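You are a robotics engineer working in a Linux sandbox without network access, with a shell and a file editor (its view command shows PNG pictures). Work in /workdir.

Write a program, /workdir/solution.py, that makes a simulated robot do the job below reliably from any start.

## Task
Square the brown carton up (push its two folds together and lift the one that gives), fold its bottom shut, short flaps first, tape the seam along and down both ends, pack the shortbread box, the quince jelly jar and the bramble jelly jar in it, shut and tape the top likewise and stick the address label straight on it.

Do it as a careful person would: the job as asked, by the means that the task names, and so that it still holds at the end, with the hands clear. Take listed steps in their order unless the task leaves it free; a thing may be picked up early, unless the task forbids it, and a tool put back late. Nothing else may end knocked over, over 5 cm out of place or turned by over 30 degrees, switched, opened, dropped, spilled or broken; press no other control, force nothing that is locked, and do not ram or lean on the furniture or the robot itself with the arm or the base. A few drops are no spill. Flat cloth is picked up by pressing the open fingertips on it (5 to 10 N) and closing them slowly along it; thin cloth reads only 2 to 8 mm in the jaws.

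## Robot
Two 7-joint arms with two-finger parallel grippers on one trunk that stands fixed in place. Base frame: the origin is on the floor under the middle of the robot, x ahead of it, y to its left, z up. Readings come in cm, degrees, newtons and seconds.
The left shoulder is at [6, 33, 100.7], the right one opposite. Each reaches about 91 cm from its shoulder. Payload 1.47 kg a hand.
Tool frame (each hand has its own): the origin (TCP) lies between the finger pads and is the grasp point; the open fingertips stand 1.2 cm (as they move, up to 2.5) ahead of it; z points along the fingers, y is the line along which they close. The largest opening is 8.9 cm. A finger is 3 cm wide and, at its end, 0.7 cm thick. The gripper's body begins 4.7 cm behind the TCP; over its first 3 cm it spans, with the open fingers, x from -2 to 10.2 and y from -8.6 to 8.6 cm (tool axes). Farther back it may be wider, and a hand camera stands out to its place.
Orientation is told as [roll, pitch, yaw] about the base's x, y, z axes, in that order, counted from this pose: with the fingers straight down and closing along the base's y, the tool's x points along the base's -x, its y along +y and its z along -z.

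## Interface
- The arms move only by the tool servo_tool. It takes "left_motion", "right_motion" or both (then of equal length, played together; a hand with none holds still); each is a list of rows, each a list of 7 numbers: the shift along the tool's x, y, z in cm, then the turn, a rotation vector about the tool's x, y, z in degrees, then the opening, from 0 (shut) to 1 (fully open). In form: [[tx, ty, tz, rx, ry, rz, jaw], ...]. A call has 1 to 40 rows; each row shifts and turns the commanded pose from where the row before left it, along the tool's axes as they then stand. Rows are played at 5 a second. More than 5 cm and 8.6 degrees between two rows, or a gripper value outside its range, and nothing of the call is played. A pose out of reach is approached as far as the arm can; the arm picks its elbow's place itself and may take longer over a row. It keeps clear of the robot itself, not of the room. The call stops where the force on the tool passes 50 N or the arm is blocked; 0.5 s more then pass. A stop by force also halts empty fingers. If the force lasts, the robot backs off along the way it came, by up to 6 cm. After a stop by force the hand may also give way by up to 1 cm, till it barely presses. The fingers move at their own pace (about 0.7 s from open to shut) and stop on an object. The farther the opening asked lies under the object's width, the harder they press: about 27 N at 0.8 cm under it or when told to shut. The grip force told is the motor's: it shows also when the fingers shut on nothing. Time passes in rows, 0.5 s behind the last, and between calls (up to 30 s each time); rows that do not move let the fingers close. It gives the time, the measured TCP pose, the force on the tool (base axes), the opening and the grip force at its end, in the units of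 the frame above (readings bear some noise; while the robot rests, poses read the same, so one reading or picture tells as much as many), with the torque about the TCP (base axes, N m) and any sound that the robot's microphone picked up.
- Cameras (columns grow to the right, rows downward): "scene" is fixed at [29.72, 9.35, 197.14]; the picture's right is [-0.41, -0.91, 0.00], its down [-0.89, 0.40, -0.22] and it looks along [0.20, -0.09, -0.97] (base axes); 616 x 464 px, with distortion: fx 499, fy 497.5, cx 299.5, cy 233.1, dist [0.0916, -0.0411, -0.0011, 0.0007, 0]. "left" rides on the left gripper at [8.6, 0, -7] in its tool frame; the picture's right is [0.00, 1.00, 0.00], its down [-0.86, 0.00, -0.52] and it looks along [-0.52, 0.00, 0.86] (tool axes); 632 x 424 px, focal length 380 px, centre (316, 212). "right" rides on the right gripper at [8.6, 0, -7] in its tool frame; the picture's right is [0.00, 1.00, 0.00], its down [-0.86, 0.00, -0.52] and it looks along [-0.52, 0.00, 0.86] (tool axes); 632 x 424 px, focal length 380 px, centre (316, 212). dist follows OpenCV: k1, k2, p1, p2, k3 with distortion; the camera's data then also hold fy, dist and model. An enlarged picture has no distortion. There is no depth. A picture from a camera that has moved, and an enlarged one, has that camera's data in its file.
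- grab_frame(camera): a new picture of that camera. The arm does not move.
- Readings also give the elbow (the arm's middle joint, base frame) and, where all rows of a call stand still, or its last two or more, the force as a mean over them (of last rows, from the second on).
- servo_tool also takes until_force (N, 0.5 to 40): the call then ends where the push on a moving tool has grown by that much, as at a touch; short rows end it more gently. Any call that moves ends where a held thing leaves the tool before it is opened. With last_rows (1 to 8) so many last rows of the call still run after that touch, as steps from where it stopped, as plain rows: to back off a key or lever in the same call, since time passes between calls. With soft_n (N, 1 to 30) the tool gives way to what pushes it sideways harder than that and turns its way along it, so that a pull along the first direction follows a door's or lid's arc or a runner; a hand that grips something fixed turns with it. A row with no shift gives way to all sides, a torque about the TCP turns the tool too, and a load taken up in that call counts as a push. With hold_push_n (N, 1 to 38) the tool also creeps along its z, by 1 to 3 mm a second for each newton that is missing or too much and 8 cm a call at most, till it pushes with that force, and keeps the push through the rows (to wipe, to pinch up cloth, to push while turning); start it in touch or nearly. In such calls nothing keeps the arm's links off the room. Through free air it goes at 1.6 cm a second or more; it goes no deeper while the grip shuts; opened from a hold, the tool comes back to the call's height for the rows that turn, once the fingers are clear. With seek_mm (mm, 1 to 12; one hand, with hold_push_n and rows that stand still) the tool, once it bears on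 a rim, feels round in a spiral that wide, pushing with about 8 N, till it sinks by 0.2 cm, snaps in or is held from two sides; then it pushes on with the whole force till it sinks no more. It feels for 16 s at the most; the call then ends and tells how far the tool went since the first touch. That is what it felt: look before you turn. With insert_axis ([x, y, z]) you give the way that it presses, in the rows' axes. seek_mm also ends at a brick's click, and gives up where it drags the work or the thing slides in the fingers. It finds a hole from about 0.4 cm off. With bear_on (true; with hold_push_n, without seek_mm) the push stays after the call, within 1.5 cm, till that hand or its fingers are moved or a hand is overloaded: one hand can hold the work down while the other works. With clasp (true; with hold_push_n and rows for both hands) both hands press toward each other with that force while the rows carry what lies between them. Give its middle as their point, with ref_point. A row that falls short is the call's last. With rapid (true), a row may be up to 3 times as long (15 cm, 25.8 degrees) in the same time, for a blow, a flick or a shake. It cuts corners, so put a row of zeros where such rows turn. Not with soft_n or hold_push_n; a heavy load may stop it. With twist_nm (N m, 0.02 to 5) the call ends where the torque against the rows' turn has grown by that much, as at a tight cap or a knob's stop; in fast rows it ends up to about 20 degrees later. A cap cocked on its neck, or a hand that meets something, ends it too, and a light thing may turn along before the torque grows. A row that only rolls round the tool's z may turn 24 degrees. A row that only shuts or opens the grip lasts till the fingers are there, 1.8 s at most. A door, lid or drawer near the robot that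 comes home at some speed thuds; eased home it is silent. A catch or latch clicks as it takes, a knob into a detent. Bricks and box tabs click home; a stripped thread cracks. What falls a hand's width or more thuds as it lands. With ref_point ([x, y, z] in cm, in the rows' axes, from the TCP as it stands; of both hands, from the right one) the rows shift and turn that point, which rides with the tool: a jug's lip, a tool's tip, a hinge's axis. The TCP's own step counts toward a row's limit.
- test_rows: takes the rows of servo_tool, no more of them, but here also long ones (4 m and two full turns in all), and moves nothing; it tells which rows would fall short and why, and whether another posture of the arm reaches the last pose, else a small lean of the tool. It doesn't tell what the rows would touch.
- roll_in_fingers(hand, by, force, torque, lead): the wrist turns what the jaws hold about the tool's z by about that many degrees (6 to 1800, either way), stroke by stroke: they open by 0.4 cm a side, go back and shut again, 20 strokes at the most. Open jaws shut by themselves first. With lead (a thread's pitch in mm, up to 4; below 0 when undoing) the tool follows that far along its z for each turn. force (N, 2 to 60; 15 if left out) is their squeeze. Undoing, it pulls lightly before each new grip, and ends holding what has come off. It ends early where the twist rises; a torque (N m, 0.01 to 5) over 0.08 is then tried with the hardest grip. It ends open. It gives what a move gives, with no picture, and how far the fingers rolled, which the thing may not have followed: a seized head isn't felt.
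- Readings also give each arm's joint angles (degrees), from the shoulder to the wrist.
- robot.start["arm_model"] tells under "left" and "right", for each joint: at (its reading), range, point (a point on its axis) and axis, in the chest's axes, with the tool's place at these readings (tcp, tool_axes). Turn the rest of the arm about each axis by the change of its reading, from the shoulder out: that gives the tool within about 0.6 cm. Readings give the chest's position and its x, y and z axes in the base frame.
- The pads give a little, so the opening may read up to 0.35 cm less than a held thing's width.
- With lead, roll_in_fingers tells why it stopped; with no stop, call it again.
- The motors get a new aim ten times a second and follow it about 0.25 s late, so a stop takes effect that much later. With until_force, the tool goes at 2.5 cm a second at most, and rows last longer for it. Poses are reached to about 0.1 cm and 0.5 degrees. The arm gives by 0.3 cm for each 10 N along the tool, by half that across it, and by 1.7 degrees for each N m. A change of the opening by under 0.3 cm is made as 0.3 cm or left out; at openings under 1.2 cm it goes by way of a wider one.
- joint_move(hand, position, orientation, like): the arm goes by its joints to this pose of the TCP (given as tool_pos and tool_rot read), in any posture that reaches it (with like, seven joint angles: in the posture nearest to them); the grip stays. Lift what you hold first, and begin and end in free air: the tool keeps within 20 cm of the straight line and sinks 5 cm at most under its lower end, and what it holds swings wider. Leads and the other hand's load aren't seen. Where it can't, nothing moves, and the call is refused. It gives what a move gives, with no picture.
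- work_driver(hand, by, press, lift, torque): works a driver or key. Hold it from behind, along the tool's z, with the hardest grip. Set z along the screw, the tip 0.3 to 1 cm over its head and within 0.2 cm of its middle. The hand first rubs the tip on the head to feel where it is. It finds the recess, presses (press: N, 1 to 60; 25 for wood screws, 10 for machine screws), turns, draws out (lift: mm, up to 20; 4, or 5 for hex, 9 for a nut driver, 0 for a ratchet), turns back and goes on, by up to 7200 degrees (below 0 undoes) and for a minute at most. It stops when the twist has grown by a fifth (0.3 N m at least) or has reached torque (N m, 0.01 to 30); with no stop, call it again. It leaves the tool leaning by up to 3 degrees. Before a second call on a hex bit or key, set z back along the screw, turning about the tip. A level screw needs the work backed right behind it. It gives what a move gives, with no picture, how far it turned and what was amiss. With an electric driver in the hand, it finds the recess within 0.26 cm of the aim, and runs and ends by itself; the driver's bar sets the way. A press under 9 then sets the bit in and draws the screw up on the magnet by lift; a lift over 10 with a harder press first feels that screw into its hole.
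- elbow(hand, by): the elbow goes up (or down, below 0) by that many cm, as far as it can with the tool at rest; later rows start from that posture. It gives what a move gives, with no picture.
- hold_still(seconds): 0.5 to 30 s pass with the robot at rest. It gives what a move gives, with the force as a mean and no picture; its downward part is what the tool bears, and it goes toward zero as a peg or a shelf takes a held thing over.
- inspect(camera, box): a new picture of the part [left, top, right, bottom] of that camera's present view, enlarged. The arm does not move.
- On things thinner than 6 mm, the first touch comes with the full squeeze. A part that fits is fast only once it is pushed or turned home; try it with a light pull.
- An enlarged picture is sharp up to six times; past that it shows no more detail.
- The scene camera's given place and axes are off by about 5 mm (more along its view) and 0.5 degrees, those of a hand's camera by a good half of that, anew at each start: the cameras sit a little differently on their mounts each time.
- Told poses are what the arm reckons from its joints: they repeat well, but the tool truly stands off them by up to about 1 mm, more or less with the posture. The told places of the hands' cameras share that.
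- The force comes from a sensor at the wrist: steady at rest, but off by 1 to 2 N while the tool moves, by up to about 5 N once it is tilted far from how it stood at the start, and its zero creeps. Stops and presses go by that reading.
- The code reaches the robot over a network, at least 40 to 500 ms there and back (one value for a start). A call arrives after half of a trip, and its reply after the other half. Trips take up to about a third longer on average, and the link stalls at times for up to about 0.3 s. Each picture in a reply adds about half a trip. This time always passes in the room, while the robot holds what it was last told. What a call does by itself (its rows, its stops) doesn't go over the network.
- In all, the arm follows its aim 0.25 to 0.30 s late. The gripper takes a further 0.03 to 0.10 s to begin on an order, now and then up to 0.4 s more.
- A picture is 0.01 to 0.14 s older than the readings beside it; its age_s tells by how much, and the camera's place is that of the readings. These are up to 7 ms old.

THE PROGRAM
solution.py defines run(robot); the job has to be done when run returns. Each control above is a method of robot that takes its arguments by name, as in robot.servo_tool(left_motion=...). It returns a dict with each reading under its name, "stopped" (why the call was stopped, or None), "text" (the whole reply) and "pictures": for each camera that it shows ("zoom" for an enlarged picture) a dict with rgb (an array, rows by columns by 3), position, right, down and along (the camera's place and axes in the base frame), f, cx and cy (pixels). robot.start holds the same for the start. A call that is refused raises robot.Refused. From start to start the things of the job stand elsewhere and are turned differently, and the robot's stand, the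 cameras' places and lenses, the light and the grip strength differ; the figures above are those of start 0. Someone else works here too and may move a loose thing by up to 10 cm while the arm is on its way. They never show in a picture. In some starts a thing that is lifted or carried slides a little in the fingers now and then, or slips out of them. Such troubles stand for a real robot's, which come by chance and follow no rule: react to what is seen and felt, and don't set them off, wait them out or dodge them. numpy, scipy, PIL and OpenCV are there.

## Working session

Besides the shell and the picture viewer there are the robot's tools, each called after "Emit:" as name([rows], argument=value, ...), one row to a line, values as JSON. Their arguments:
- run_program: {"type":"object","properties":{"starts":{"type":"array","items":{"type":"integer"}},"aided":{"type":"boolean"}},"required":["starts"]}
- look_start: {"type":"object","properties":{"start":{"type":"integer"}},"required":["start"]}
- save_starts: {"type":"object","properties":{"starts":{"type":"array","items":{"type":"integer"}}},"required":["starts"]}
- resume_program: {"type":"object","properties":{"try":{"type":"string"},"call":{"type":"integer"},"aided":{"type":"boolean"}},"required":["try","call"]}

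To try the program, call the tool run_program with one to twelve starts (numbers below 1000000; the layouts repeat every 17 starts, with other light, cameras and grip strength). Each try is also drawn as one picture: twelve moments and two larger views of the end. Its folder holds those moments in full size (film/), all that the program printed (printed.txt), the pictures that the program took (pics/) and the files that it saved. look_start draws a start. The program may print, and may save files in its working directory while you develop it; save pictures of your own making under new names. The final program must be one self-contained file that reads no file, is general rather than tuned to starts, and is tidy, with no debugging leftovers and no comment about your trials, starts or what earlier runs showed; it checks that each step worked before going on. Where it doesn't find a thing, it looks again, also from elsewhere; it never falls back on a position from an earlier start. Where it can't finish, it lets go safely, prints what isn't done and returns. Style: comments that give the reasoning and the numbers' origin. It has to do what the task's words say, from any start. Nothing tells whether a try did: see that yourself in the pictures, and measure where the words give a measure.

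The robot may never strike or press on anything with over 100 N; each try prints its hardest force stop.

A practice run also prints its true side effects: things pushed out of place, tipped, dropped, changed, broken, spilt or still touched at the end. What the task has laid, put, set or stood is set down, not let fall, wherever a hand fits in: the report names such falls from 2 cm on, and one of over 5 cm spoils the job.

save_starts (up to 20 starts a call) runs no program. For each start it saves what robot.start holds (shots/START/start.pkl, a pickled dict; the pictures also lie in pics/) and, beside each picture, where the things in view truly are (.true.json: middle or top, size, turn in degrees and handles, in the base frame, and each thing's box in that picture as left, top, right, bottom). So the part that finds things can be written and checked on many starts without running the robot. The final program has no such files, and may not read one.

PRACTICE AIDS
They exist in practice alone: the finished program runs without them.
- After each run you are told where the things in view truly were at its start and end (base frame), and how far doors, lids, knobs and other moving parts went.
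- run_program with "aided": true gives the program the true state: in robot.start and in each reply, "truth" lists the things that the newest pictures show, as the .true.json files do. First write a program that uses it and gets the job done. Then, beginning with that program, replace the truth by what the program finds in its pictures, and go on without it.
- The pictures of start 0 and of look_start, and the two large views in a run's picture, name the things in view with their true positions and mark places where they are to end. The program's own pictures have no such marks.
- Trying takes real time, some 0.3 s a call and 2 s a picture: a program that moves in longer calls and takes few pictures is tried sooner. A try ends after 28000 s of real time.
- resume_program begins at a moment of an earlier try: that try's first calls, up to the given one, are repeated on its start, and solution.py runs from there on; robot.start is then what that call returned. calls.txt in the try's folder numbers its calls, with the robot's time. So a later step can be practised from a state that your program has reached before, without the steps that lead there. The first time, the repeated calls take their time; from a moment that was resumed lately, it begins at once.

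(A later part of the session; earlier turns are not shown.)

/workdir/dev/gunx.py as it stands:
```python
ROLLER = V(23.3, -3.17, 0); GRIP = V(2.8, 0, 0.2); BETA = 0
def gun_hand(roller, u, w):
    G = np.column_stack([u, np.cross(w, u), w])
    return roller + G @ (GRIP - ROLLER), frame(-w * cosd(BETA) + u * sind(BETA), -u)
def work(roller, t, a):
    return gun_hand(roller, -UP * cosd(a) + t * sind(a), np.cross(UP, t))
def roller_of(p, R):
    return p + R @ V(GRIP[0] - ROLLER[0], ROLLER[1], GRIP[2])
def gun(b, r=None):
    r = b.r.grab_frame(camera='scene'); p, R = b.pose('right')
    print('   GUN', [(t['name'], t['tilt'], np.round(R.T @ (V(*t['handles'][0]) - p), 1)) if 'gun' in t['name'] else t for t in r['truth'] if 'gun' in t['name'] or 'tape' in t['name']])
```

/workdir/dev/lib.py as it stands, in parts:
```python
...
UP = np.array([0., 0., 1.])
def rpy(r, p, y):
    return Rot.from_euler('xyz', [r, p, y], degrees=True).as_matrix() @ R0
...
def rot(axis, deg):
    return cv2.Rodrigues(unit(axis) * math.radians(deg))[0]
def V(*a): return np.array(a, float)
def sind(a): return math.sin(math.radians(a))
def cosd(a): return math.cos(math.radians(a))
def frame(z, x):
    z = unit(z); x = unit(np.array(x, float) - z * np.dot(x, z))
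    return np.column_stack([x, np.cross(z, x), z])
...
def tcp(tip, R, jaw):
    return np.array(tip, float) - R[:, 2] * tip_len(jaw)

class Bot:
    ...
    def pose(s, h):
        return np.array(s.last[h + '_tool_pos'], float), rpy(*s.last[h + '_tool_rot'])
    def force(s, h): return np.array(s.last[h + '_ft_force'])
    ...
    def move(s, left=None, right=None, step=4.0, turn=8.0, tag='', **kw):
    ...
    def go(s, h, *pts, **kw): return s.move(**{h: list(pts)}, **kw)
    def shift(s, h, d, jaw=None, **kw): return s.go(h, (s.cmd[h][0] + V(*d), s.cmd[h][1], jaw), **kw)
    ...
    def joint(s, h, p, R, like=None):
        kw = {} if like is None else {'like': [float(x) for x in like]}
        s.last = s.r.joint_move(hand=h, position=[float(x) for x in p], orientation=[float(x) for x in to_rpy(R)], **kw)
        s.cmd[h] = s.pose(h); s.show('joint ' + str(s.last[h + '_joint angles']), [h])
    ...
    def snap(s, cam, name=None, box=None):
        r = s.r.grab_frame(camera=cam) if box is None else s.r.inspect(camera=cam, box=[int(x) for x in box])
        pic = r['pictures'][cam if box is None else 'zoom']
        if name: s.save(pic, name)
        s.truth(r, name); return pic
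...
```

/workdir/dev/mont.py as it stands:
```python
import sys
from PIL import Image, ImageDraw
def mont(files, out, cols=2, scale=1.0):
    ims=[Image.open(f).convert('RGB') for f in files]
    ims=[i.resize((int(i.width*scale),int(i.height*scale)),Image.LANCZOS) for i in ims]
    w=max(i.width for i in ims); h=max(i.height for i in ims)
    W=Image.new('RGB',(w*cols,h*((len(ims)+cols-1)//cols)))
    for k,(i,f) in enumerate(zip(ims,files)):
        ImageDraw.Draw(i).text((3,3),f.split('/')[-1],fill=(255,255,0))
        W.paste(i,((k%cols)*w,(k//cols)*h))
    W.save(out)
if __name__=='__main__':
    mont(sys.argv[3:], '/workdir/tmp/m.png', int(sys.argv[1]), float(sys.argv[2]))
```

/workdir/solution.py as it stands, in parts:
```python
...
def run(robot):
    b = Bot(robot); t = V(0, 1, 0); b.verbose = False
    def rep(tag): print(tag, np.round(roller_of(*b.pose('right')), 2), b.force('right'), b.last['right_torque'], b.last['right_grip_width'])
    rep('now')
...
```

View /workdir/tmp/m.png

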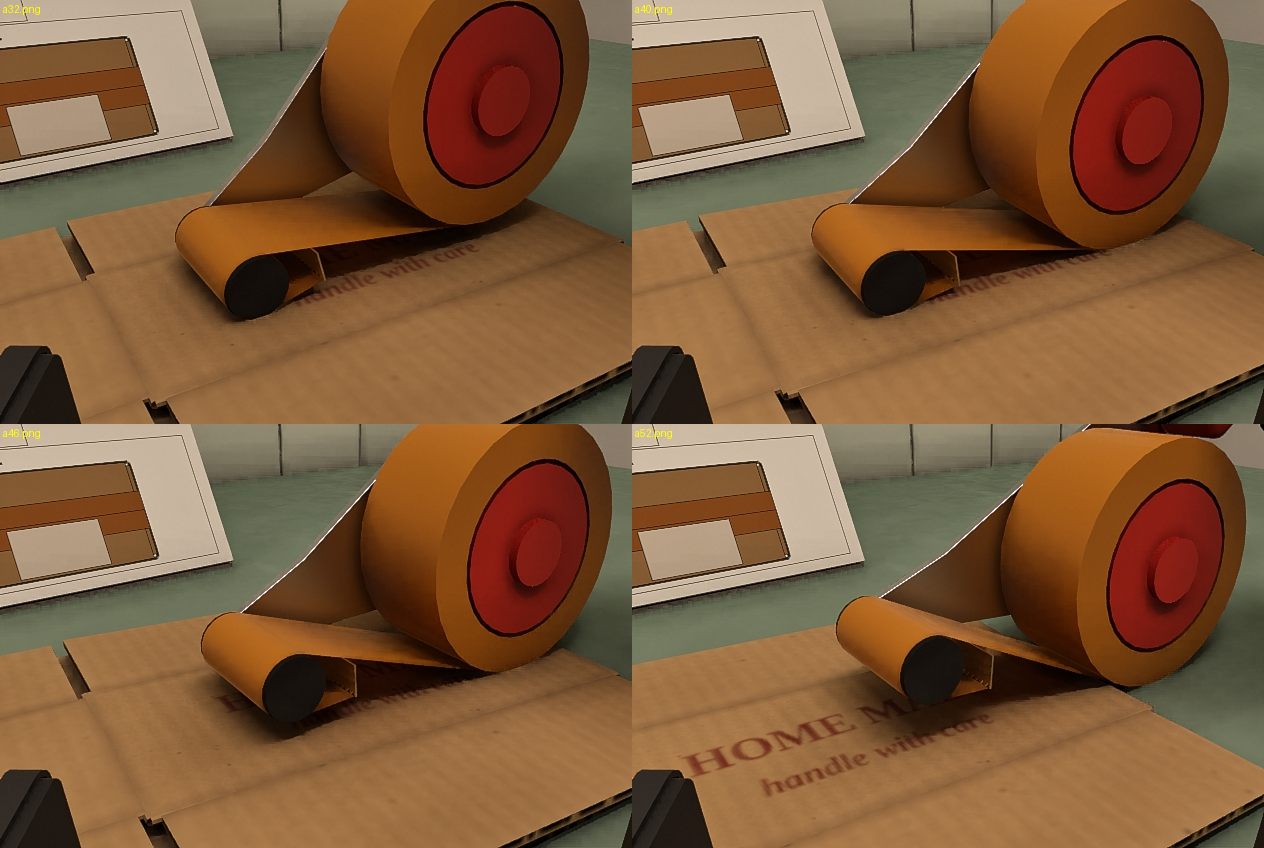

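```bash
cd /workdir; cat > dev/e12.py <<'EOF'
def run(robot):
    b = Bot(robot); t = V(0, 1, 0); b.verbose = False
    def rep(tag): print(tag, np.round(roller_of(*b.pose('right')), 2), b.force('right'), b.last['right_torque'], b.last['right_grip_width'])
    b.shift('right', (0, 0, 3))
    b.go('left', (V(45, 45, 100), rpy(0, 0, 180)))
    for x, a, z in ((69, -10, 75.6), (69, -40, 75.3), (69, -62, 75.2), (61.3, -10, 75.6), (61.3, -45, 75.3)):
        b.go('right', work(V(x, -8, 78), t, a))
        b.go('right', work(V(x, -8, z), t, a), step=.7); rep(f'x{x} a{a} pressed')
        for d in (2, 2, -2, -2):
            b.shift('right', (0, d, 0), step=1); rep('   on')
        b.shift('right', (0, 0, 2.5)); rep('   up')
    b.go('right', work(V(65, -25, 85), t, 0)); b.snap('scene', 'end', (170, 110, 350, 270))
    gun(b)
EOF
cd dev; cat lib.py gunx.py e12.py > ../solution.py
```

```text
(no output)
```

Emit:
resume_program(try="018_start17", call=19, aided=true)

```text
start 17: the program ran to its end; ended at 88 s after 40 calls; force stops 0; side effects: parcel gun is still touched; picture: runs/020_start17/film.png
truly, at the start (base frame, cm): brown carton middle [69.4, 10.8, 74.2], turned -93.0 degrees; shortbread box middle [64.6, 41.2, 76.2], turned -163.0 degrees; brown carton inside top [65.5, 11.0, 80.3], turned -93.0 degrees; quince jelly jar middle [55.6, 31.9, 77.0], turned -65.0 degrees; bramble jelly jar middle [71.6, 27.9, 77.0], turned -4.0 degrees; address label middle [62.9, -43.2, 81.5], turned -75.0 degrees; brown carton right bottom flap middle [61.4, -5.4, 74.4], turned to -0.0 degrees (shut 90.0, open 0.0); brown carton back bottom flap middle [61.3, -0.9, 75.0], turned to 0.0 degrees (shut 90.0, open 0.0); brown carton left bottom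 flap middle [62.4, 15.6, 74.8], turned to 0.0 degrees (shut 90.0, open 0.0); brown carton front bottom flap middle [61.8, 11.1, 74.2], turned to 0.0 degrees (shut 90.0, open 0.0); brown carton back wall middle [68.9, -1.2, 75.0], turned to 178.0 degrees (shut 90.0, open 0.0); brown carton left wall middle [69.6, 15.3, 74.8], turned to 2.0 degrees (shut 90.0, open 0.0); red tape gun middle [71.9, -23.8, 76.9], turned 5.0 degrees; brown carton back top flap middle [76.5, -1.5, 75.0], turned to 0.0 degrees (shut 90.0, open 0.0); brown carton left top flap middle [76.9, 15.0, 74.8], turned to 0.0 degrees (shut 90.0, open 0.0)
truly, at the end (base frame, cm): brown carton middle [69.4, 10.8, 74.2], turned -93.0 degrees; shortbread box middle [64.6, 41.2, 76.2], turned -163.0 degrees; brown carton inside top [65.5, 11.0, 80.3], turned -93.0 degrees; quince jelly jar middle [55.6, 31.9, 77.0], turned -65.0 degrees; bramble jelly jar middle [71.6, 27.9, 77.0], turned -4.0 degrees; address label middle [62.9, -43.2, 81.5], turned -75.0 degrees; red tape gun middle [64.8, -30.5, 96.9], turned 114.0 degrees; label stand middle [65.5, -42.5, 77.7], turned -75.0 degrees; brown carton right bottom flap middle [61.4, -5.4, 74.4], turned to 0.1 degrees (shut 90.0, open 0.0); brown carton back wall middle [68.9, -1.2, 75.0], turned to 178.0 degrees (shut 90.0, open 0.0); brown carton back bottom flap middle [61.3, -0.8, 75.0], turned to 0.5 degrees (shut 90.0, open 0.0); brown carton back top flap middle [76.5, -1.5, 75.0], turned to 0.0 degrees (shut 90.0, open 0.0); brown carton left bottom flap middle [62.4, 15.6, 74.8], turned to 0.0 degrees (shut 90.0, open 0.0)
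truly, parts that move: brown carton right bottom flap turns from 90 (shut) to 0 (open) degrees: -0 at the start, -0 to 0.2 on the way, 0.1 at the end; brown carton back bottom flap turns from 90 (shut) to 0 (open) degrees: 0 at the start, 0 to 0.5 on the way, 0.5 at the end; brown carton left bottom flap turns from 90 (shut) to 0 (open) degrees: 0 at the start, 0 to 0 on the way, 0 at the end; brown carton front bottom flap turns from 90 (shut) to 0 (open) degrees: 0 at the start, 0 to 0.2 on the way, 0.2 at the end; brown carton back wall turns from 90 (shut) to 0 (open) degrees: 178 at the start, 178 to 178 on the way, 178 at the end; brown carton left wall turns from 90 (shut) to 0 (open) degrees: 2 at the start, 2 to 2 on the way, 2 at the end; brown carton back top flap turns from 90 (shut) to 0 (open) degrees: 0 at the start, 0 to 0 on the way, 0 at the end; brown carton left top flap turns from 90 (shut) to 0 (open) degrees: 0 at the start, 0 to 0 on the way, 0 at the end
 [69.14 -8.36 76.32] [-0.9  0.4  9.3] [0.02, 0.28, -0.07] 2.18
   on [69.3  -6.79 76.39] [-0.1 -1.6 10.7] [-0.4, 0.12, 0.02] 2.18
   on [69.37 -4.9  76.42] [-0.3 -1.8 12. ] [-0.45, 0.14, 0.01] 2.18
   on [69.29 -6.04 76.38] [ 0.1  1.5 11. ] [0.33, 0.05, -0.03] 2.18
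   on [69.2 -8.1 76.3] [ 0.1  1.2 10. ] [0.28, 0.08, -0.03] 2.18
   up [68.94 -8.38 77.79] [ 0.   0.5 -4.2] [0.17, 0.0, -0.05] 2.18
x69 a-40 pressed [69.12 -8.96 76.19] [-0.2  1.1  6.2] [-0.76, 0.11, -0.03] 2.18
   on [69.18 -7.32 76.15] [ 0.  -0.7  5.8] [-1.08, 0.02, 0.0] 2.18
   on [69.09 -5.3  76.11] [-0.2 -1.3  5.8] [-1.14, 0.1, 0.01] 2.22
   on [69.14 -6.9  76.05] [-0.3  1.3  6.1] [-0.75, 0.09, -0.08] 2.22
   on [69.08 -8.91 76.  ] [0.  1.1 5.5] [-0.69, 0.1, -0.02] 2.22
   up [68.92 -8.31 77.46] [-0.3  0.3 -4.5] [0.34, -0.02, 0.0] 2.18
x69 a-62 pressed [69.06 -8.87 76.07] [-0.1  0.3  3.7] [-0.95, 0.11, -0.04] 2.18
   on [69.03 -6.94 75.99] [-0.7 -0.6  3.1] [-1.09, 0.02, -0.02] 2.22
[63.5]  R [68.68, 10.44, 87.34] [90.2, 24.5, -89.6] F[-0.3, 0.1, 3.5] T[-1.0, 0.06, -0.05] w2.22 right hand out of reach, approached as far as the arm can: row 1 (row 1: the arm is stretched; short by 1.0 cm and 0.0 degrees)
   on [69.01 -6.9  75.95] [-0.3  0.1  3.5] [-1.0, 0.06, -0.05] 2.22
   on [68.96 -8.87 75.88] [0.  1.1 3.3] [-0.84, 0.05, -0.06] 2.22
   on [ 68.93 -10.77  75.78] [-0.2  1.   3.3] [-0.87, 0.05, -0.04] 2.22
   up [ 68.79 -10.55  77.15] [-0.6  0.5 -4.7] [0.39, -0.08, -0.03] 2.18
x61.3 a-10 pressed [61.78 -7.66 76.21] [-1.1 -1.4 22.3] [-0.16, 0.04, -0.02] 2.18
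   on [61.84 -5.97 76.26] [-0.8 -3.  21.8] [-0.5, 0.08, -0.07] 2.18
   on [61.85 -4.05 76.32] [-0.7 -2.8 20.9] [-0.49, 0.02, -0.08] 2.18
   on [61.86 -4.67 76.28] [ 0.5  2.  19.9] [0.79, -0.18, -0.02] 2.18
   on [61.79 -6.58 76.23] [-0.6  2.1 20.6] [0.81, -0.01, 0.01] 2.18
   up [61.02 -7.76 76.94] [-0.3  0.3 -4.4] [0.15, -0.04, -0.02] 2.18
x61.3 a-45 pressed [61.4  -8.19 75.36] [-0.4  1.   8.5] [-1.19, -0.05, -0.06] 2.38
   on [61.33 -6.33 75.29] [-0.2 -1.   5.8] [-1.21, -0.09, -0.05] 2.42
   on [61.38 -4.32 75.36] [-0.6 -0.7  5.6] [-1.17, -0.11, -0.04] 2.42
   on [61.36 -6.02 75.3 ] [-0.5  1.4  6.5] [-0.92, -0.04, -0.09] 2.42
   on [61.41 -8.05 75.23] [-0.3  1.3  7.2] [-0.99, -0.12, -0.03] 2.42
   up [61.08 -7.57 76.44] [ 0.   0.3 -4. ] [0.27, -0.04, -0.03] 2.18
   TRUTH end ([69.4, 10.8, 74.2], -93.0, 0, [21.0, 9.1, 0.4]) {'bbf': 0.5, 'btf': 0.0, 'bw': 178.0, 'lbf': 0.0, 'rbf': 0.1}
   GUN [('red tape gun', 89, array([2.8, 0.1, 0.2]))]
```

```bash
cd /workdir
python3 - <<'EOF'
import json,glob,pickle
for s in range(17):
    T={}
    for f in glob.glob(f'shots/{s}/pics/*.true.json'):
        d=json.load(open(f))
        for t in (d if isinstance(d,list) else d['things']): T[t['name']]=t
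    g=lambda n:(lambda t: '%5.1f %5.1f %4d'%(t['centre'][0],t['centre'][1],t['yaw']) if t else '      -        ')(T.get(n))
    st=pickle.load(open(f'shots/{s}/start.pkl','rb'))
    print('%2d'%s,'C',g('brown carton'),'|B',g('shortbread box'),'|Q',g('quince jelly jar')[:11],'|R',g('bramble jelly jar')[:11],'|G',g('red tape gun')[:11],'|L',g('address label'), [round(v) for v in st['left_tool_pos']],[round(v) for v in st['right_tool_pos']])
EOF
```

```text
 0 C  69.4  10.8  -93 |B  64.6  41.2 -163 |Q  55.6  31.9 |R  71.6  27.9 |G  71.9 -23.8 |L  62.9 -43.2  -75 [30, 65, 103] [45, -9, 105]
 1 C  61.6  18.0  -82 |B  65.6  47.2    8 |Q  61.3  36.7 |R  77.8  28.8 |G  71.9 -18.8 |L  61.9 -36.2  -78 [27, 67, 109] [46, -7, 103]
 2 C  59.8   9.5  -94 |B  62.1  31.8  -88 |Q  70.6  38.7 |R  71.6  25.7 |G       -     |L  65.9 -41.1  -65 [37, 28, 109] [38, -10, 106]
 3 C  65.5   6.9 -107 |B  72.4  39.2   94 |Q  64.6  28.5 |R  76.4  27.5 |G  71.9 -23.8 |L  65.5 -38.3 -100 [31, 65, 109] [44, -15, 105]
 4 C  61.2  10.4  -94 |B  66.1  31.8  108 |Q  80.0  28.0 |R  63.0  46.3 |G  71.9 -23.8 |L  70.8 -40.8  -74 [47, 26, 101] [45, -11, 102]
 5 C  65.4 -17.5 -130 |B  69.1   5.6 -119 |Q  58.1   1.5 |R  57.8  17.1 |G       -     |L  65.4 -68.9  -94 [46, 6, 99] [40, -31, 107]
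 6 C       -         |B  75.1  32.3 -120 |Q  60.0  21.8 |R  70.8  19.6 |G       -     |L  70.4 -46.1 -116 [34, 62, 106] [38, -10, 107]
 7 C  61.8  20.3  -75 |B  75.4  40.4  -26 |Q  62.7  39.0 |R  57.9  55.7 |G  71.9 -13.8 |L  66.7 -32.0 -125 [41, 32, 106] [46, 1, 99]
 8 C  61.6   8.4  -78 |B  76.1  34.0  -95 |Q  65.2  43.5 |R  59.6  25.1 |G  71.9 -23.8 |L  60.8 -39.8  -83 [37, 28, 109] [45, -9, 98]
 9 C  63.1   8.6  -84 |B  75.5  30.1 -141 |Q  63.8  24.5 |R  60.6  37.9 |G  71.9 -23.8 |L  65.4 -40.3 -126 [38, 27, 109] [44, -13, 103]
10 C  69.6  13.1  -93 |B  74.4  40.1   44 |Q  71.7  29.5 |R  59.6  46.8 |G  71.9 -18.8 |L  72.6 -37.1  -77 [51, 41, 105] [45, -9, 104]
11 C  63.3  10.5  -78 |B  75.7  28.1  -73 |Q  62.1  31.0 |R  61.1  40.5 |G  71.9 -23.8 |L  59.4 -41.9 -114 [51, 28, 101] [46, -8, 99]
12 C       -         |B  80.2  31.0  -96 |Q  64.6  27.2 |R  59.7  41.1 |G       -     |L  76.6 -40.1  -84 [31, 64, 105] [38, -10, 107]
13 C  69.0  15.5 -103 |B  78.0  35.6  115 |Q  63.5  36.3 |R  57.3  51.8 |G  71.9 -18.8 |L  61.2 -36.4  -59 [47, 43, 100] [45, -9, 101]
14 C  62.9  -3.2  -96 |B  78.1  17.1   78 |Q  58.7  18.5 |R  56.5  30.4 |G       -     |L  73.0 -49.1  -88 [41, 22, 105] [43, -16, 106]
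15 C  69.1  20.0 -120 |B  74.0  40.6  155 |Q  59.2  42.4 |R  63.5  53.9 |G  71.9 -13.8 |L  73.9 -29.9 -111 [44, 47, 101] [50, -3, 99]
16 C  64.0 -14.7 -119 |B  64.9  14.6  -12 |Q  68.5   5.4 |R  69.6  27.0 |G  71.9 -43.8 |L  59.7 -60.7  -87 [49, 9, 106] [44, -24, 103]
```

```bash
cd /workdir; cat > dev/steps.py <<'EOF'
TABLE = 74.0
X, Y = V(1, 0, 0), V(0, 1, 0)
SHOULDER = {'left': V(6, 33, 100.7), 'right': V(6, -33, 100.7)}
def heading(yaw): return V(cosd(yaw), sind(yaw), 0)

def ready(b):
    b.joint('right', V(45, -25, 100), rpy(0, 0, 180), [0, 0, 0, 105, 0, 75, 0])
    b.joint('left', V(45, 30, 100), rpy(0, 0, 180), [0, 0, 0, 105, 0, 75, 0])

def drag_flat(b, c, yaw, goal):
    """c: middle of the front wall; yaw: heading of the right fold from it"""
    m0, m1 = c + heading(yaw) * 6, goal - Y * 6
    h = min(SHOULDER, key=lambda k: np.linalg.norm(SHOULDER[k] - m0))
    turn = -90 - yaw
    R = rot(UP, -turn / 2) @ rpy(0, -15, 180)
    home = b.cmd[h]
    b.go(h, *[(tcp(m0 + UP * z, R, 1), R, 1) for z in (12, 2.6)])
    b.shift(h, (0, 0, -2), until_force=5, step=.5)
    p = b.cmd[h][0] - UP * .35; pts = [(p, R)]
    for k in (.25, .5, .75, 1):
        Q = rot(UP, turn * k); pts.append((m0 + (m1 - m0) * k + Q @ (p - m0), Q @ R))
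    b.go(h, *pts, step=2, turn=5)
    b.go(h, (pts[-1][0] + UP * 8, pts[-1][1]), home)

def square(b, c, yaw):
    e = heading(yaw); far = np.cross(UP, e)
    def brace(a, tilt=6, z=.27):
        R = frame(-UP * cosd(tilt) + e * sind(tilt), -e)
        return tcp(c + e * a + UP * z + R[:, 0] * 1.5, R, .5), R, .5
    def lifter(a, z, tilt, gap):
        R = frame(-UP * cosd(tilt) - e * sind(tilt), far); j = gap / 8.88
        return tcp(c + e * a + UP * z - (e * cosd(tilt) - UP * sind(tilt)) * gap / 2, R, j), R, j
    G = 7
    b.move(left=[brace(-11.5, z=z) for z in (12, 2, .3)], right=[lifter(23.5, z, 10, G) for z in (12, 2, .87)])
    F = 20; give = .103
    b.move(left=[brace(-10.5 + F * give)], right=[lifter(22.5 - F * give, .87, 10, G)], step=.6)
    b.move(left=[brace(-10.5 + F * give)] * 2, right=[lifter(10.5 + 12 * cosd(t) - F * give, .87 + 12 * sind(t), 10, G) for t in (8, 16)], step=.5)
    b.snap('scene', 'sq16')
    L, Rr = [], []
    for th, F, s, tilt, gap in [(25, 16, 0, 12, 7), (35, 12, 1, 18, 6), (45, 10, 2.5, 24, 5), (55, 9, 4, 30, 4.5), (65, 8, 5.5, 35, 4), (75, 8, 7, 35, 3.5)]:
        L.append(brace(s - 10.5 + F * give))
        Rr.append(lifter(s + 10.7 + 12 * cosd(th) - F * give, .7 + 12 * sind(th) - min(gap * sind(tilt) - .3, (th - 16) * .05), tilt, gap))
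    b.move(left=L, right=Rr, step=1.2); b.snap('scene', 'sq75')
    def notch(th, press, tilt, gap=3.5):
        a = gap * sind(tilt) / sind(th)
        return lifter(7 + 10.5 + (12 - a) * cosd(th) + .35 * sind(th) - press * cosd(th) - .5 * sind(th), .7 + (12 - a) * sind(th) - press * sind(th) + .3 * cosd(th), tilt, gap)
    b.move(right=[notch(80, 1, 35)], step=.6); b.snap('scene', 'sq80')
    b.move(left=[brace(7 - 11.3), brace(7 - 12, z=3), brace(7 - 15, z=20)], step=2); b.snap('scene', 'sq80b')
    b.move(left=[(V(45, 30, 100), rpy(0, 0, 180))])
    for th in (100, 120, 135, 148):
        b.move(right=[notch(t, 1 if t < 115 else .5, min(35, 90 - t / 2)) for t in (th - 10, th - 5, th)], step=1); b.snap('scene', f'sq{th}')
    b.move(right=[notch(t, 0, min(35, 90 - t / 2)) for t in (135, 120, 105, 92)] + [notch(88, -4, 35)], step=1.5)
    b.move(right=[(V(45, -25, 100), rpy(0, 0, 180))]); b.snap('scene', 'sqend')
EOF
cat > dev/e13.py <<'EOF'
def flat(b):
    b.snap('scene'); t = b.T['brown carton']; return V(*t['centre'][:2], TABLE), t['yaw']
def run(robot):
    b = Bot(robot); ready(b)
    drag_flat(b, *flat(b), V(62, 5, TABLE))
    square(b, *flat(b))
EOF
cat > dev/mk <<'EOF'
#!/bin/bash
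cd /workdir/dev; cat lib.py "$@" > ../solution.py; python3 -m py_compile ../solution.py
EOF
chmod +x dev/mk; dev/mk steps.py e13.py
```

```text
(no output)
```

Emit:
run_program(starts=[17], aided=true)

```text
start 17: the program ran to its end; ended at 54 s after 30 calls; force stops 0; side effects: none; picture: runs/021_start17/film.png
truly, at the start (base frame, cm): brown carton middle [69.4, 10.8, 74.2], turned -93.0 degrees; shortbread box middle [64.6, 41.2, 76.2], turned -163.0 degrees; brown carton inside top [65.5, 11.0, 80.3], turned -93.0 degrees; quince jelly jar middle [55.6, 31.9, 77.0], turned -65.0 degrees; bramble jelly jar middle [71.6, 27.9, 77.0], turned -4.0 degrees; address label middle [62.9, -43.2, 81.5], turned -75.0 degrees; brown carton right bottom flap middle [61.4, -5.4, 74.4], turned to -0.0 degrees (shut 90.0, open 0.0); brown carton back bottom flap middle [61.3, -0.9, 75.0], turned to 0.0 degrees (shut 90.0, open 0.0); brown carton left bottom flap middle [62.4, 15.6, 74.8], turned to 0.0 degrees (shut 90.0, open 0.0); brown carton front bottom flap middle [61.8, 11.1, 74.2], turned to 0.0 degrees (shut 90.0, open 0.0); brown carton back wall middle [68.9, -1.2, 75.0], turned to 178.0 degrees (shut 90.0, open 0.0); brown carton left wall middle [69.6, 15.3, 74.8], turned to 2.0 degrees (shut 90.0, open 0.0); red tape gun middle [71.9, -23.8, 76.9], turned 5.0 degrees; brown carton back top flap middle [76.5, -1.5, 75.0], turned to 0.0 degrees (shut 90.0, open 0.0); brown carton left top flap middle [76.9, 15.0, 74.8], turned to 0.0 degrees (shut 90.0, open 0.0)
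truly, at the end (base frame, cm): brown carton middle [69.5, 10.7, 74.2], turned -94.0 degrees; shortbread box middle [64.6, 41.2, 76.2], turned -163.0 degrees; brown carton inside top [65.6, 10.9, 80.3], turned -94.0 degrees; quince jelly jar middle [55.6, 31.9, 77.0], turned -65.0 degrees; bramble jelly jar middle [71.6, 27.9, 77.0], turned -4.0 degrees; address label middle [62.9, -43.2, 81.5], turned -75.0 degrees; brown carton left bottom flap middle [62.6, 16.2, 76.8], turned to 0.0 degrees (shut 90.0, open 0.0); brown carton right bottom flap middle [61.2, -4.9, 76.4], turned to -0.0 degrees (shut 90.0, open 0.0); label stand middle [65.5, -42.5, 77.7], turned -75.0 degrees; brown carton front bottom flap middle [61.9, 11.2, 74.2], turned to 0.2 degrees (shut 90.0, open 0.0); brown carton back bottom flap middle [61.2, 0.1, 79.1], turned to 0.0 degrees (shut 90.0, open 0.0); brown carton left wall middle [69.9, 15.7, 76.8], turned to 22.1 degrees (shut 90.0, open 0.0); red tape gun middle [71.9, -23.8, 76.9], turned 5.0 degrees; brown carton back wall middle [68.8, -0.4, 79.1], turned to 157.9 degrees (shut 90.0, open 0.0); brown carton left top flap middle [77.1, 15.2, 76.8], turned to 0.0 degrees (shut 90.0, open 0.0); brown carton back top flap middle [76.4, -0.9, 79.1], turned to 0.0 degrees (shut 90.0, open 0.0)
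truly, parts that move: brown carton right bottom flap turns from 90 (shut) to 0 (open) degrees: -0 at the start, -0 to -0 on the way, -0 at the end; brown carton back bottom flap turns from 90 (shut) to 0 (open) degrees: 0 at the start, 0 to 0 on the way, 0 at the end; brown carton left bottom flap turns from 90 (shut) to 0 (open) degrees: 0 at the start, 0 to 0 on the way, 0 at the end; brown carton front bottom flap turns from 90 (shut) to 0 (open) degrees: 0 at the start, 0 to 0.2 on the way, 0.2 at the end; brown carton back wall turns from 90 (shut) to 0 (open) degrees: 178 at the start, 102.5 to 178 on the way, 157.9 at the end; brown carton left wall turns from 90 (shut) to 0 (open) degrees: 2 at the start, 2 to 77.5 on the way, 22.1 at the end; brown carton back top flap turns from 90 (shut) to 0 (open) degrees: 0 at the start, 0 to 0 on the way, 0 at the end; brown carton left top flap turns from 90 (shut) to 0 (open) degrees: 0 at the start, 0 to 0 on the way, 0 at the end
 w4.52 R [68.66, -10.16, 87.8] [-34.2, -0.1, 176.3] F[-1.4, -10.6, 4.9] T[-0.24, 0.07, 0.08] w3.71
   TRUTH sq75 ([69.3, 3.8, 74.2], -92.0, 0, [21.0, 9.1, 0.4]) {'bbf': -0.0, 'btf': -0.0, 'bw': 104.3, 'fbf': 0.2, 'ftf': 0.1, 'lbf': 0.0, 'ltf': 0.0, 'lw': 75.7, 'rbf': -0.0, 'rtf': -0.0}
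[33.3]  R [68.98, -9.72, 87.39] [-34.3, 0.3, 176.3] F[-5.2, -18.3, 12.7] T[-0.04, 0.07, 0.26] w3.98
   TRUTH sq80 ([69.5, 3.9, 74.2], -92.0, 0, [21.0, 9.1, 0.4]) {'bbf': -0.0, 'btf': -0.0, 'bw': 102.5, 'fbf': 0.2, 'ftf': 0.1, 'lbf': 0.0, 'ltf': 0.0, 'lw': 77.5, 'rbf': -0.0, 'rtf': -0.0}
[36.0]  L [69.82, 18.76, 86.24] [0.1, -6.0, -93.1] F[-0.2, -0.4, -0.1] T[0.05, -0.03, 0.0] w4.49 stopped in row 7 (right hand): the held thing left the tool; the commanded pose is now the measured one
   TRUTH sq80b ([69.5, 10.6, 74.2], -94.0, 0, [21.0, 9.1, 0.4]) {'bbf': 0.0, 'btf': 0.0, 'bw': 144.8, 'fbf': 0.2, 'ftf': 0.1, 'lbf': 0.0, 'ltf': 0.0, 'lw': 35.2, 'rbf': -0.0}
[39.6]  L [44.97, 29.96, 100.05] [-0.1, 0.2, -179.9] F[0.1, -0.2, 0.0] T[0.03, 0.02, 0.0] w4.49
[41.1]  R [68.63, -5.0, 86.4] [-34.8, -0.2, 177.0] F[-0.1, 0.1, -0.4] T[0.0, -0.02, -0.01] w3.51
   TRUTH sq100 ([69.5, 10.6, 74.2], -94.0, 0, [21.0, 9.1, 0.4]) {'bbf': 0.0, 'btf': 0.0, 'bw': 144.8, 'fbf': 0.2, 'ftf': 0.1, 'lbf': 0.0, 'ltf': 0.0, 'lw': 35.2, 'rbf': -0.0}
[43.5]  R [68.74, -1.52, 85.66] [-30.1, -0.2, 177.1] F[-0.3, 0.4, 0.1] T[-0.05, -0.05, -0.03] w3.51
   TRUTH sq120 ([69.5, 10.6, 74.2], -94.0, 0, [21.0, 9.1, 0.4]) {'bbf': 0.0, 'btf': 0.0, 'bw': 144.8, 'fbf': 0.2, 'ftf': 0.1, 'lbf': 0.0, 'ltf': 0.0, 'lw': 35.2, 'rbf': -0.0}
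[45.5]  R [68.9, 0.77, 84.08] [-22.4, -0.2, 177.0] F[-0.2, 0.1, -0.2] T[-0.02, -0.05, -0.01] w3.51
   TRUTH sq135 ([69.5, 10.6, 74.2], -94.0, 0, [21.0, 9.1, 0.4]) {'bbf': 0.0, 'btf': 0.0, 'bw': 149.0, 'fbf': 0.2, 'ftf': 0.1, 'lbf': 0.0, 'ltf': 0.0, 'lw': 31.0, 'rbf': -0.0}
[47.5]  R [68.98, 2.46, 82.3] [-15.7, -0.1, 177.0] F[-0.3, 0.2, 0.0] T[-0.03, -0.05, -0.02] w3.51
   TRUTH sq148 ([69.5, 10.7, 74.2], -94.0, 0, [21.0, 9.1, 0.4]) {'bbf': 0.0, 'btf': 0.0, 'bw': 157.9, 'fbf': 0.2, 'ftf': 0.1, 'lbf': 0.0, 'ltf': 0.0, 'lw': 22.1, 'rbf': -0.0}
[50.8]  R [68.51, -7.11, 91.62] [-34.6, -0.1, 177.0] F[-0.3, 0.3, -0.2] T[-0.03, -0.05, -0.02] w3.51
[53.4]  R [45.03, -25.06, 99.99] [0.1, -0.1, 179.9] F[-0.1, 0.0, 0.0] T[0.0, -0.02, 0.0] w3.51
   TRUTH sqend ([69.5, 10.7, 74.2], -94.0, 0, [21.0, 9.1, 0.4]) {'bbf': 0.0, 'btf': 0.0, 'bw': 157.9, 'fbf': 0.2, 'lbf': 0.0, 'ltf': 0.0, 'lw': 22.1, 'rbf': -0.0}
```

```bash
cd /workdir; R=runs/021_start17; head -16 $R/printed.txt | cut -c1-250; python3 dev/mont.py 3 .7 $R/sq16.png $R/sq80.png $R/sq80b.png
```

```text
[4.0] joint [8.8, -15.0, 2.4, 127.1, 0.9, 67.8, 10.6] R [44.99, -25.01, 99.99] [-0.2, 0.1, -179.9] F[0.1, 0.0, 0.1] T[-0.01, 0.02, 0.0] w8.89
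[8.1] joint [7.4, -16.4, -2.7, 128.3, -0.9, 67.9, 5.3] L [45.0, 30.02, 100.04] [-0.1, 0.2, -179.9] F[-0.2, -0.2, 0.1] T[0.02, -0.03, 0.0] w8.89
   TRUTH None ([69.4, 10.8, 74.2], -93.0, 0, [21.0, 9.1, 0.4]) {'bbf': 0.0, 'bw': 178.0, 'fbf': 0.0, 'lbf': 0.0, 'ltf': 0.0, 'lw': 2.0, 'rbf': -0.0}
[11.1]  L [66.45, 7.65, 88.4] [0.1, -13.5, 178.6] F[-0.4, -0.5, -0.2] T[0.11, -0.03, -0.02] w8.89 left hand out of reach, approached as far as the arm can: row 9 (row 9: the arm is stretched; short by 0.7 cm and 0.0 degrees)
[12.7]  L [66.46, 7.69, 86.55] [0.1, -13.4, 178.7] F[-0.3, -0.3, 0.5] T[0.05, -0.07, -0.01] w8.89
[15.5]  L [59.19, 1.72, 86.2] [-0.3, -14.9, -178.5] F[-0.2, -0.3, 0.7] T[0.07, -0.05, -0.02] w8.89
[18.6]  L [44.95, 30.05, 100.22] [0.0, 0.4, 179.9] F[-0.2, -0.5, 0.1] T[0.07, -0.04, -0.01] w8.89
   TRUTH None ([69.4, 10.8, 74.2], -93.0, 0, [21.0, 9.1, 0.4]) {'bbf': 0.0, 'bw': 178.0, 'fbf': 0.0, 'lbf': 0.0, 'ltf': 0.0, 'lw': 2.0, 'rbf': -0.0}
[22.6]  L [70.11, 23.99, 76.6] [0.1, -6.0, -93.3] F[-0.2, -0.1, 0.4] T[0.02, -0.02, -0.01] w4.49 R [68.37, -9.67, 77.22] [-9.7, -0.2, 177.1] F[-0.3, 0.1, 0.3] T[-0.04, -0.05, -0.01] w6.98
[25.1]  L [70.23, 22.82, 76.73] [0.4, -4.5, -92.3] F[0.4, 18.3, 1.8] T[0.4, -0.07, -0.06] w4.49 R [68.82, -8.32, 77.06] [-8.3, -0.2, 176.5] F[-2.1, -18.0, 1.1] T[-0.41, 0.03, 0.24] w7.41
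[27.4]  L [70.26, 22.89, 76.72] [0.4, -4.5, -92.2] F[1.3, 19.2, 1.6] T[0.41, 0.0, 0.0] w4.49 R [68.97, -7.99, 80.45] [-8.1, -0.2, 176.4] F[-1.9, -20.2, 2.0] T[-0.47, 0.09, 0.28] w7.45
   TRUTH sq16 ([69.7, 10.7, 75.3], -92.0, 6, [21.0, 9.1, 0.4]) {'bbf': 0.0, 'btf': 0.0, 'bw': 178.0, 'fbf': 0.0, 'ftf': 0.0, 'lbf': 0.0, 'ltf': 0.0, 'lw': 2.0, 'rbf': -0.0}
[30.9]  L [69.86, 16.43, 76.5] [0.3, -6.3, -92.4] F[1.4, 12.2, -0.9] T[-0.57, 0.02, 0.1] w4.52 R [68.66, -10.16, 87.8] [-34.2, -0.1, 176.3] F[-1.4, -10.6, 4.9] T[-0.24, 0.07, 0.08] w3.71
   TRUTH sq75 ([69.3, 3.8, 74.2], -92.0, 0, [21.0, 9.1, 0.4]) {'bbf': -0.0, 'btf': -0.0, 'bw': 104.3, 'fbf': 0.2, 'ftf': 0.1, 'lbf': 0.0, 'ltf': 0.0, 'lw': 75.7, 'rbf': -0.0, 'rtf': -0.0}
[33.3]  R [68.98, -9.72, 87.39] [-34.3, 0.3, 176.3] F[-5.2, -18.3, 12.7] T[-0.04, 0.07, 0.26] w3.98
   TRUTH sq80 ([69.5, 3.9, 74.2], -92.0, 0, [21.0, 9.1, 0.4]) {'bbf': -0.0, 'btf': -0.0, 'bw': 102.5, 'fbf': 0.2, 'ftf': 0.1, 'lbf': 0.0, 'ltf': 0.0, 'lw': 77.5, 'rbf': -0.0, 'rtf': -0.0}
```

View /workdir/tmp/m.png

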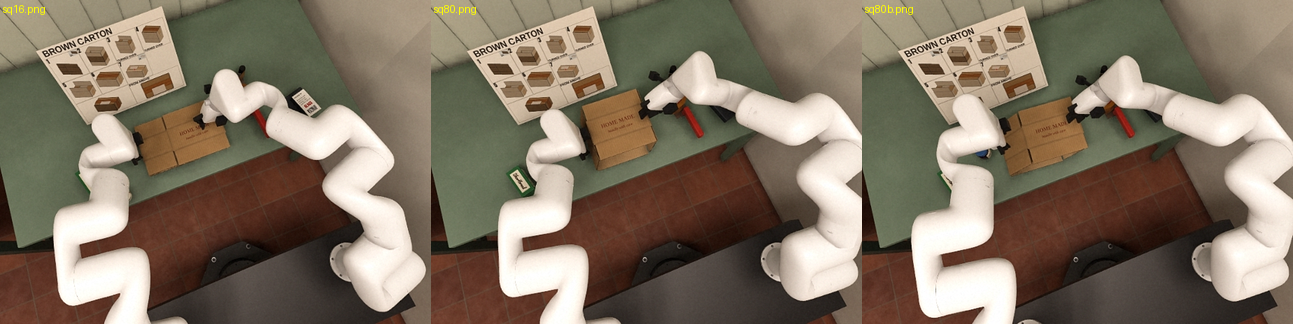

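```bash
cd /workdir; sed -i 's/rpy(0, -15, 180)/rpy(0, 15, 180)/' dev/steps.py; cat > dev/e14.py <<'EOF'
def flat(b):
    b.snap('scene'); t = b.T['brown carton']; return V(*t['centre'][:2], TABLE), t['yaw']
def run(robot):
    b = Bot(robot); ready(b)
    drag_flat(b, *flat(b), V(62, 5, TABLE))
    c, yaw = flat(b); b.verbose = False
    e = heading(yaw); far = np.cross(UP, e)
    def brace(a, tilt=6, z=.27):
        R = frame(-UP * cosd(tilt) + e * sind(tilt), -e)
        return tcp(c + e * a + UP * z + R[:, 0] * 1.5, R, .5), R, .5
    def lifter(a, z, tilt, gap=5):
        R = frame(-UP * cosd(tilt) - e * sind(tilt), far); j = gap / 8.88
        return tcp(c + e * a + UP * z - (e * cosd(tilt) - UP * sind(tilt)) * gap / 2, R, j), R, j
    b.move(left=[brace(-11.5, z=z) for z in (12, 2, .3)], right=[lifter(23.5, z, 15) for z in (12, 2, .87)])
    pre = 2.06
    for tr in (15, 25):
        for hr in (.4, .6, .8, 1., 1.15):
            b.move(left=[brace(-11.1)], right=[lifter(23.1, hr, tr)])
            b.move(left=[brace(-10.5 + pre)], right=[lifter(22.5 - pre, hr, tr)], step=.6)
            print(tr, hr, b.force('left'), b.force('right'), end=' ')
            b.move(left=[brace(-10.5 + pre)], right=[lifter(22.4 - pre, 2.2 + hr, tr)], step=.4)
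            print('    ->', [t['now'] for t in b.r.grab_frame(camera='scene')['truth'] if t['name'].endswith('wall')])
            b.move(left=[brace(-10.5 + pre), brace(-11.2)], right=[lifter(22.5 - pre, hr, tr), lifter(23.2, hr, tr)], step=.6)
EOF
dev/mk steps.py e14.py
```

```text
(no output)
```

Emit:
run_program(starts=[17], aided=true)

```text
start 17: the program ran to its end; ended at 100 s after 59 calls; force stops 0; side effects: parcel back is still touched; picture: runs/022_start17/film.png
truly, at the start (base frame, cm): brown carton middle [69.4, 10.8, 74.2], turned -93.0 degrees; shortbread box middle [64.6, 41.2, 76.2], turned -163.0 degrees; brown carton inside top [65.5, 11.0, 80.3], turned -93.0 degrees; quince jelly jar middle [55.6, 31.9, 77.0], turned -65.0 degrees; bramble jelly jar middle [71.6, 27.9, 77.0], turned -4.0 degrees; address label middle [62.9, -43.2, 81.5], turned -75.0 degrees; brown carton right bottom flap middle [61.4, -5.4, 74.4], turned to -0.0 degrees (shut 90.0, open 0.0); brown carton back bottom flap middle [61.3, -0.9, 75.0], turned to 0.0 degrees (shut 90.0, open 0.0); brown carton left bottom flap middle [62.4, 15.6, 74.8], turned to 0.0 degrees (shut 90.0, open 0.0); brown carton front bottom flap middle [61.8, 11.1, 74.2], turned to 0.0 degrees (shut 90.0, open 0.0); brown carton back wall middle [68.9, -1.2, 75.0], turned to 178.0 degrees (shut 90.0, open 0.0); brown carton left wall middle [69.6, 15.3, 74.8], turned to 2.0 degrees (shut 90.0, open 0.0); red tape gun middle [71.9, -23.8, 76.9], turned 5.0 degrees; brown carton back top flap middle [76.5, -1.5, 75.0], turned to 0.0 degrees (shut 90.0, open 0.0); brown carton left top flap middle [76.9, 15.0, 74.8], turned to 0.0 degrees (shut 90.0, open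 0.0)
truly, at the end (base frame, cm): brown carton middle [62.8, 3.1, 74.3], turned -88.0 degrees; shortbread box middle [64.6, 41.2, 76.2], turned -163.0 degrees; brown carton inside top [58.8, 2.9, 80.5], turned -88.0 degrees; quince jelly jar middle [55.6, 31.9, 77.0], turned -65.0 degrees; bramble jelly jar middle [71.6, 27.9, 77.0], turned -4.0 degrees; address label middle [62.9, -43.2, 81.5], turned -75.0 degrees; brown carton right bottom flap middle [56.2, -13.7, 74.3], turned to 0.1 degrees (shut 90.0, open 0.0); brown carton back wall middle [63.3, -8.8, 75.0], turned to 178.0 degrees (shut 90.0, open 0.0); brown carton right top flap middle [70.7, -13.0, 74.3], turned to 0.1 degrees (shut 90.0, open 0.0); brown carton left wall middle [62.6, 7.6, 75.0], turned to 2.0 degrees (shut 90.0, open 0.0); brown carton back bottom flap middle [55.6, -9.2, 75.0], turned to 0.0 degrees (shut 90.0, open 0.0); brown carton back top flap middle [70.9, -8.5, 75.0], turned to 0.1 degrees (shut 90.0, open 0.0); brown carton left bottom flap middle [55.3, 7.3, 75.0], turned to 0.0 degrees (shut 90.0, open 0.0); brown carton left top flap middle [69.8, 8.0, 75.0], turned to 0.0 degrees (shut 90.0, open 0.0); red tape gun middle [72.1, -25.0, 76.9], turned 3.0 degrees; brown carton front bottom flap middle [55.1, 2.8, 74.3], turned to 0.2 degrees (shut 90.0, open 0.0)
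truly, parts that move: brown carton right bottom flap turns from 90 (shut) to 0 (open) degrees: -0 at the start, -0 to 0.1 on the way, 0.1 at the end; brown carton back bottom flap turns from 90 (shut) to 0 (open) degrees: 0 at the start, 0 to 0 on the way, 0 at the end; brown carton left bottom flap turns from 90 (shut) to 0 (open) degrees: 0 at the start, 0 to 0 on the way, 0 at the end; brown carton front bottom flap turns from 90 (shut) to 0 (open) degrees: 0 at the start, 0 to 0.2 on the way, 0.2 at the end; brown carton back wall turns from 90 (shut) to 0 (open) degrees: 178 at the start, 166.9 to 178 on the way, 178 at the end; brown carton left wall turns from 90 (shut) to 0 (open) degrees: 2 at the start, 2 to 13.1 on the way, 2 at the end; brown carton back top flap turns from 90 (shut) to 0 (open) degrees: 0 at the start, 0 to 0.1 on the way, 0.1 at the end; brown carton left top flap turns from 90 (shut) to 0 (open) degrees: 0 at the start, 0 to 0 on the way, 0 at the end
[4.0] joint [8.8, -15.0, 2.4, 127.1, 0.9, 67.8, 10.6] R [44.99, -25.01, 99.99] [-0.2, 0.1, -179.9] F[0.1, 0.0, 0.1] T[-0.01, 0.02, 0.0] w8.89
[8.1] joint [7.4, -16.4, -2.7, 128.3, -0.9, 67.9, 5.3] L [45.0, 30.02, 100.04] [-0.1, 0.2, -179.9] F[-0.2, -0.2, 0.1] T[0.02, -0.03, 0.0] w8.89
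   TRUTH None ([69.4, 10.8, 74.2], -93.0, 0, [21.0, 9.1, 0.4]) {'bbf': 0.0, 'bw': 178.0, 'fbf': 0.0, 'lbf': 0.0, 'ltf': 0.0, 'lw': 2.0, 'rbf': -0.0}
[11.7]  L [68.73, 4.67, 77.79] [0.1, 15.0, 178.4] F[0.3, -0.2, -0.1] T[-0.01, 0.01, 0.01] w8.89
[13.2]  L [68.68, 4.7, 76.61] [0.0, 14.9, 178.4] F[0.6, -0.1, 0.0] T[-0.01, 0.02, 0.0] w8.89 stopped in row 4 (left hand): the force on the tool changed by as much as was asked; the commanded pose now lies on the row's line, as far along as th
[15.8]  L [61.75, -1.03, 76.6] [0.0, 15.2, -178.3] F[1.7, 1.0, 3.8] T[-0.01, 0.11, 0.01] w8.89
[18.9]  L [44.98, 30.03, 100.05] [0.1, 0.3, -180.0] F[0.0, -0.3, 0.0] T[0.07, -0.01, 0.0] w8.89
   TRUTH None ([62.3, 5.3, 74.2], -88.0, 0, [21.0, 9.1, 0.4]) {'bbf': 0.0, 'btf': 0.0, 'bw': 178.0, 'fbf': 0.1, 'lbf': 0.0, 'ltf': 0.0, 'lw': 2.0, 'rbf': -0.0}
15 0.4 [-2.5 20.   5.3] [ -0.2 -19.9   2.1]     -> [2.0, 178.0]
15 0.6 [-2.4 20.2  5.1] [  0.1 -19.5   2. ]     -> [13.1, 166.9]
15 0.8 [-3.  20.4  6. ] [ -0.1 -19.3   1.5]     -> [12.7, 167.4]
15 1.0 [-2.1 20.   5.8] [ -0.1 -19.1   1.6]     -> [2.0, 178.0]
15 1.15 [-0.3 -2.1  3.3] [-1.   1.4  0.9]     -> [178.0, 2.0]
25 0.4 [-0.3  7.5  4.6] [-0.4 -2.9  4.6]     -> [178.0, 2.0]
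25 0.6 [-0.5  7.4  4.2] [-1.3 -3.2  6.2]     -> [178.0, 2.0]
25 0.8 [-0.6  6.9  4.1] [ 0.2 -2.5  4.6]     -> [178.0, 2.0]
25 1.0 [-1.1  1.7  3.8] [-0.6 -0.3  0.8]     -> [178.0, 2.0]
25 1.15 [-1.   1.6  3.8] [-0.3  0.6  0.4]     -> [178.0, 2.0]
```

```bash
cd /workdir; python3 - <<'EOF'
s=open('dev/steps.py').read()
i=s.index('def square(')
s=s[:i]+'''def square(b, c, yaw):
    e = heading(yaw); far = np.cross(UP, e)
    def brace(a, tilt=6, z=0):
        """left hand; a: where the inner corner of its fingertips stands along the carton"""
        R = frame(-UP * cosd(tilt) + e * sind(tilt), -e)
        return tcp(c + e * a + UP * (z + 3 * sind(tilt) - .05) + R[:, 0] * 1.5, R, .5), R, .5
    def lifter(a, z, tilt, gap):
        R = frame(-UP * cosd(tilt) - e * sind(tilt), far); j = gap / 8.88
        return tcp(c + e * a + UP * z - (e * cosd(tilt) - UP * sind(tilt)) * gap / 2, R, j), R, j
    G = 6; Z = .72
    b.move(left=[brace(-11.5, z=z) for z in (12, 2, 0.05)], right=[lifter(23.5, z, 13, G) for z in (12, 2, Z)])
    F = 26; give = .103
    b.move(left=[brace(-10.5 + F * give)], right=[lifter(22.5 - F * give, Z, 13, G)], step=.6)
    b.move(left=[brace(-10.5 + F * give)] * 2, right=[lifter(10.5 + 12 * cosd(t) - F * give, Z + 12 * sind(t), 13, G) for t in (8, 16)], step=.5)
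    b.snap('scene', 'sq16')
    S = 10
    def notch(th, slide, push, press, tilt, gap=3.5):
        """the outer fingertip on the short wall, the inner one on the top; push and press: the arm's give"""
        a = gap * sind(tilt) / sind(th) * min(1, (th - 16) / 45)
        return lifter(slide + 10.5 + (12 - a) * cosd(th) + .35 * sind(th) - push, .7 + (12 - a) * sind(th) - press, tilt, gap)
    L, Rr = [], []
    for th, F, s, tilt, gap in [(25, 17, 0, 14, 6), (35, 12, 1, 18, 5.5), (45, 10, 3, 22, 5), (55, 9, 5, 26, 4.5), (65, 8, 7, 28, 4), (75, 7, 9, 30, 3.5), (85, 6, S, 30, 3.5), (92, 6, S, 30, 3.5)]:
        tl = max(6, th - 64)
        L.append(brace(s - 10.5 + F * give + 3 * sind(tl) / math.tan(math.radians(th)) * (th > 60) - .3 * sind(th), tl))
        Rr.append(notch(th, s, F * give, 0, tilt, gap))
    b.move(left=L[:5], right=Rr[:5], step=1.2); b.snap('scene', 'sq65')
    b.move(left=L[5:], right=Rr[5:], step=1.2); b.snap('scene', 'sq92')
    b.move(right=[notch(92, S, .6, 1.3, 30)], step=.6); b.snap('scene', 'sq92b')
    b.move(left=[brace(S - 11.8, 28), brace(S - 14, 28, 3), brace(S - 17, 10, 20)], step=2); b.snap('scene', 'sq92c')
    b.move(left=[(V(45, 30, 100), rpy(0, 0, 180))])
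    for th in (107, 122, 135, 148):
        b.move(right=[notch(t, S, .5, np.interp(t, (92, 115, 148), (1.3, .7, .4)), min(30, 90 - t / 2)) for t in (th - 10, th - 5, th)], step=1); b.snap('scene', f'sq{th}')
    b.move(right=[notch(t, S, 0, 0, min(30, 90 - t / 2)) for t in (135, 120, 105, 92)] + [notch(88, S, -2, -4, 30)], step=1.5)
    b.move(right=[(V(45, -25, 100), rpy(0, 0, 180))]); b.snap('scene', 'sqend')
'''
open('dev/steps.py','w').write(s)
EOF
sed -i 's/V(62, 5, TABLE)/V(61, 6, TABLE)/' dev/e13.py; dev/mk steps.py e13.py
```

```text
(no output)
```

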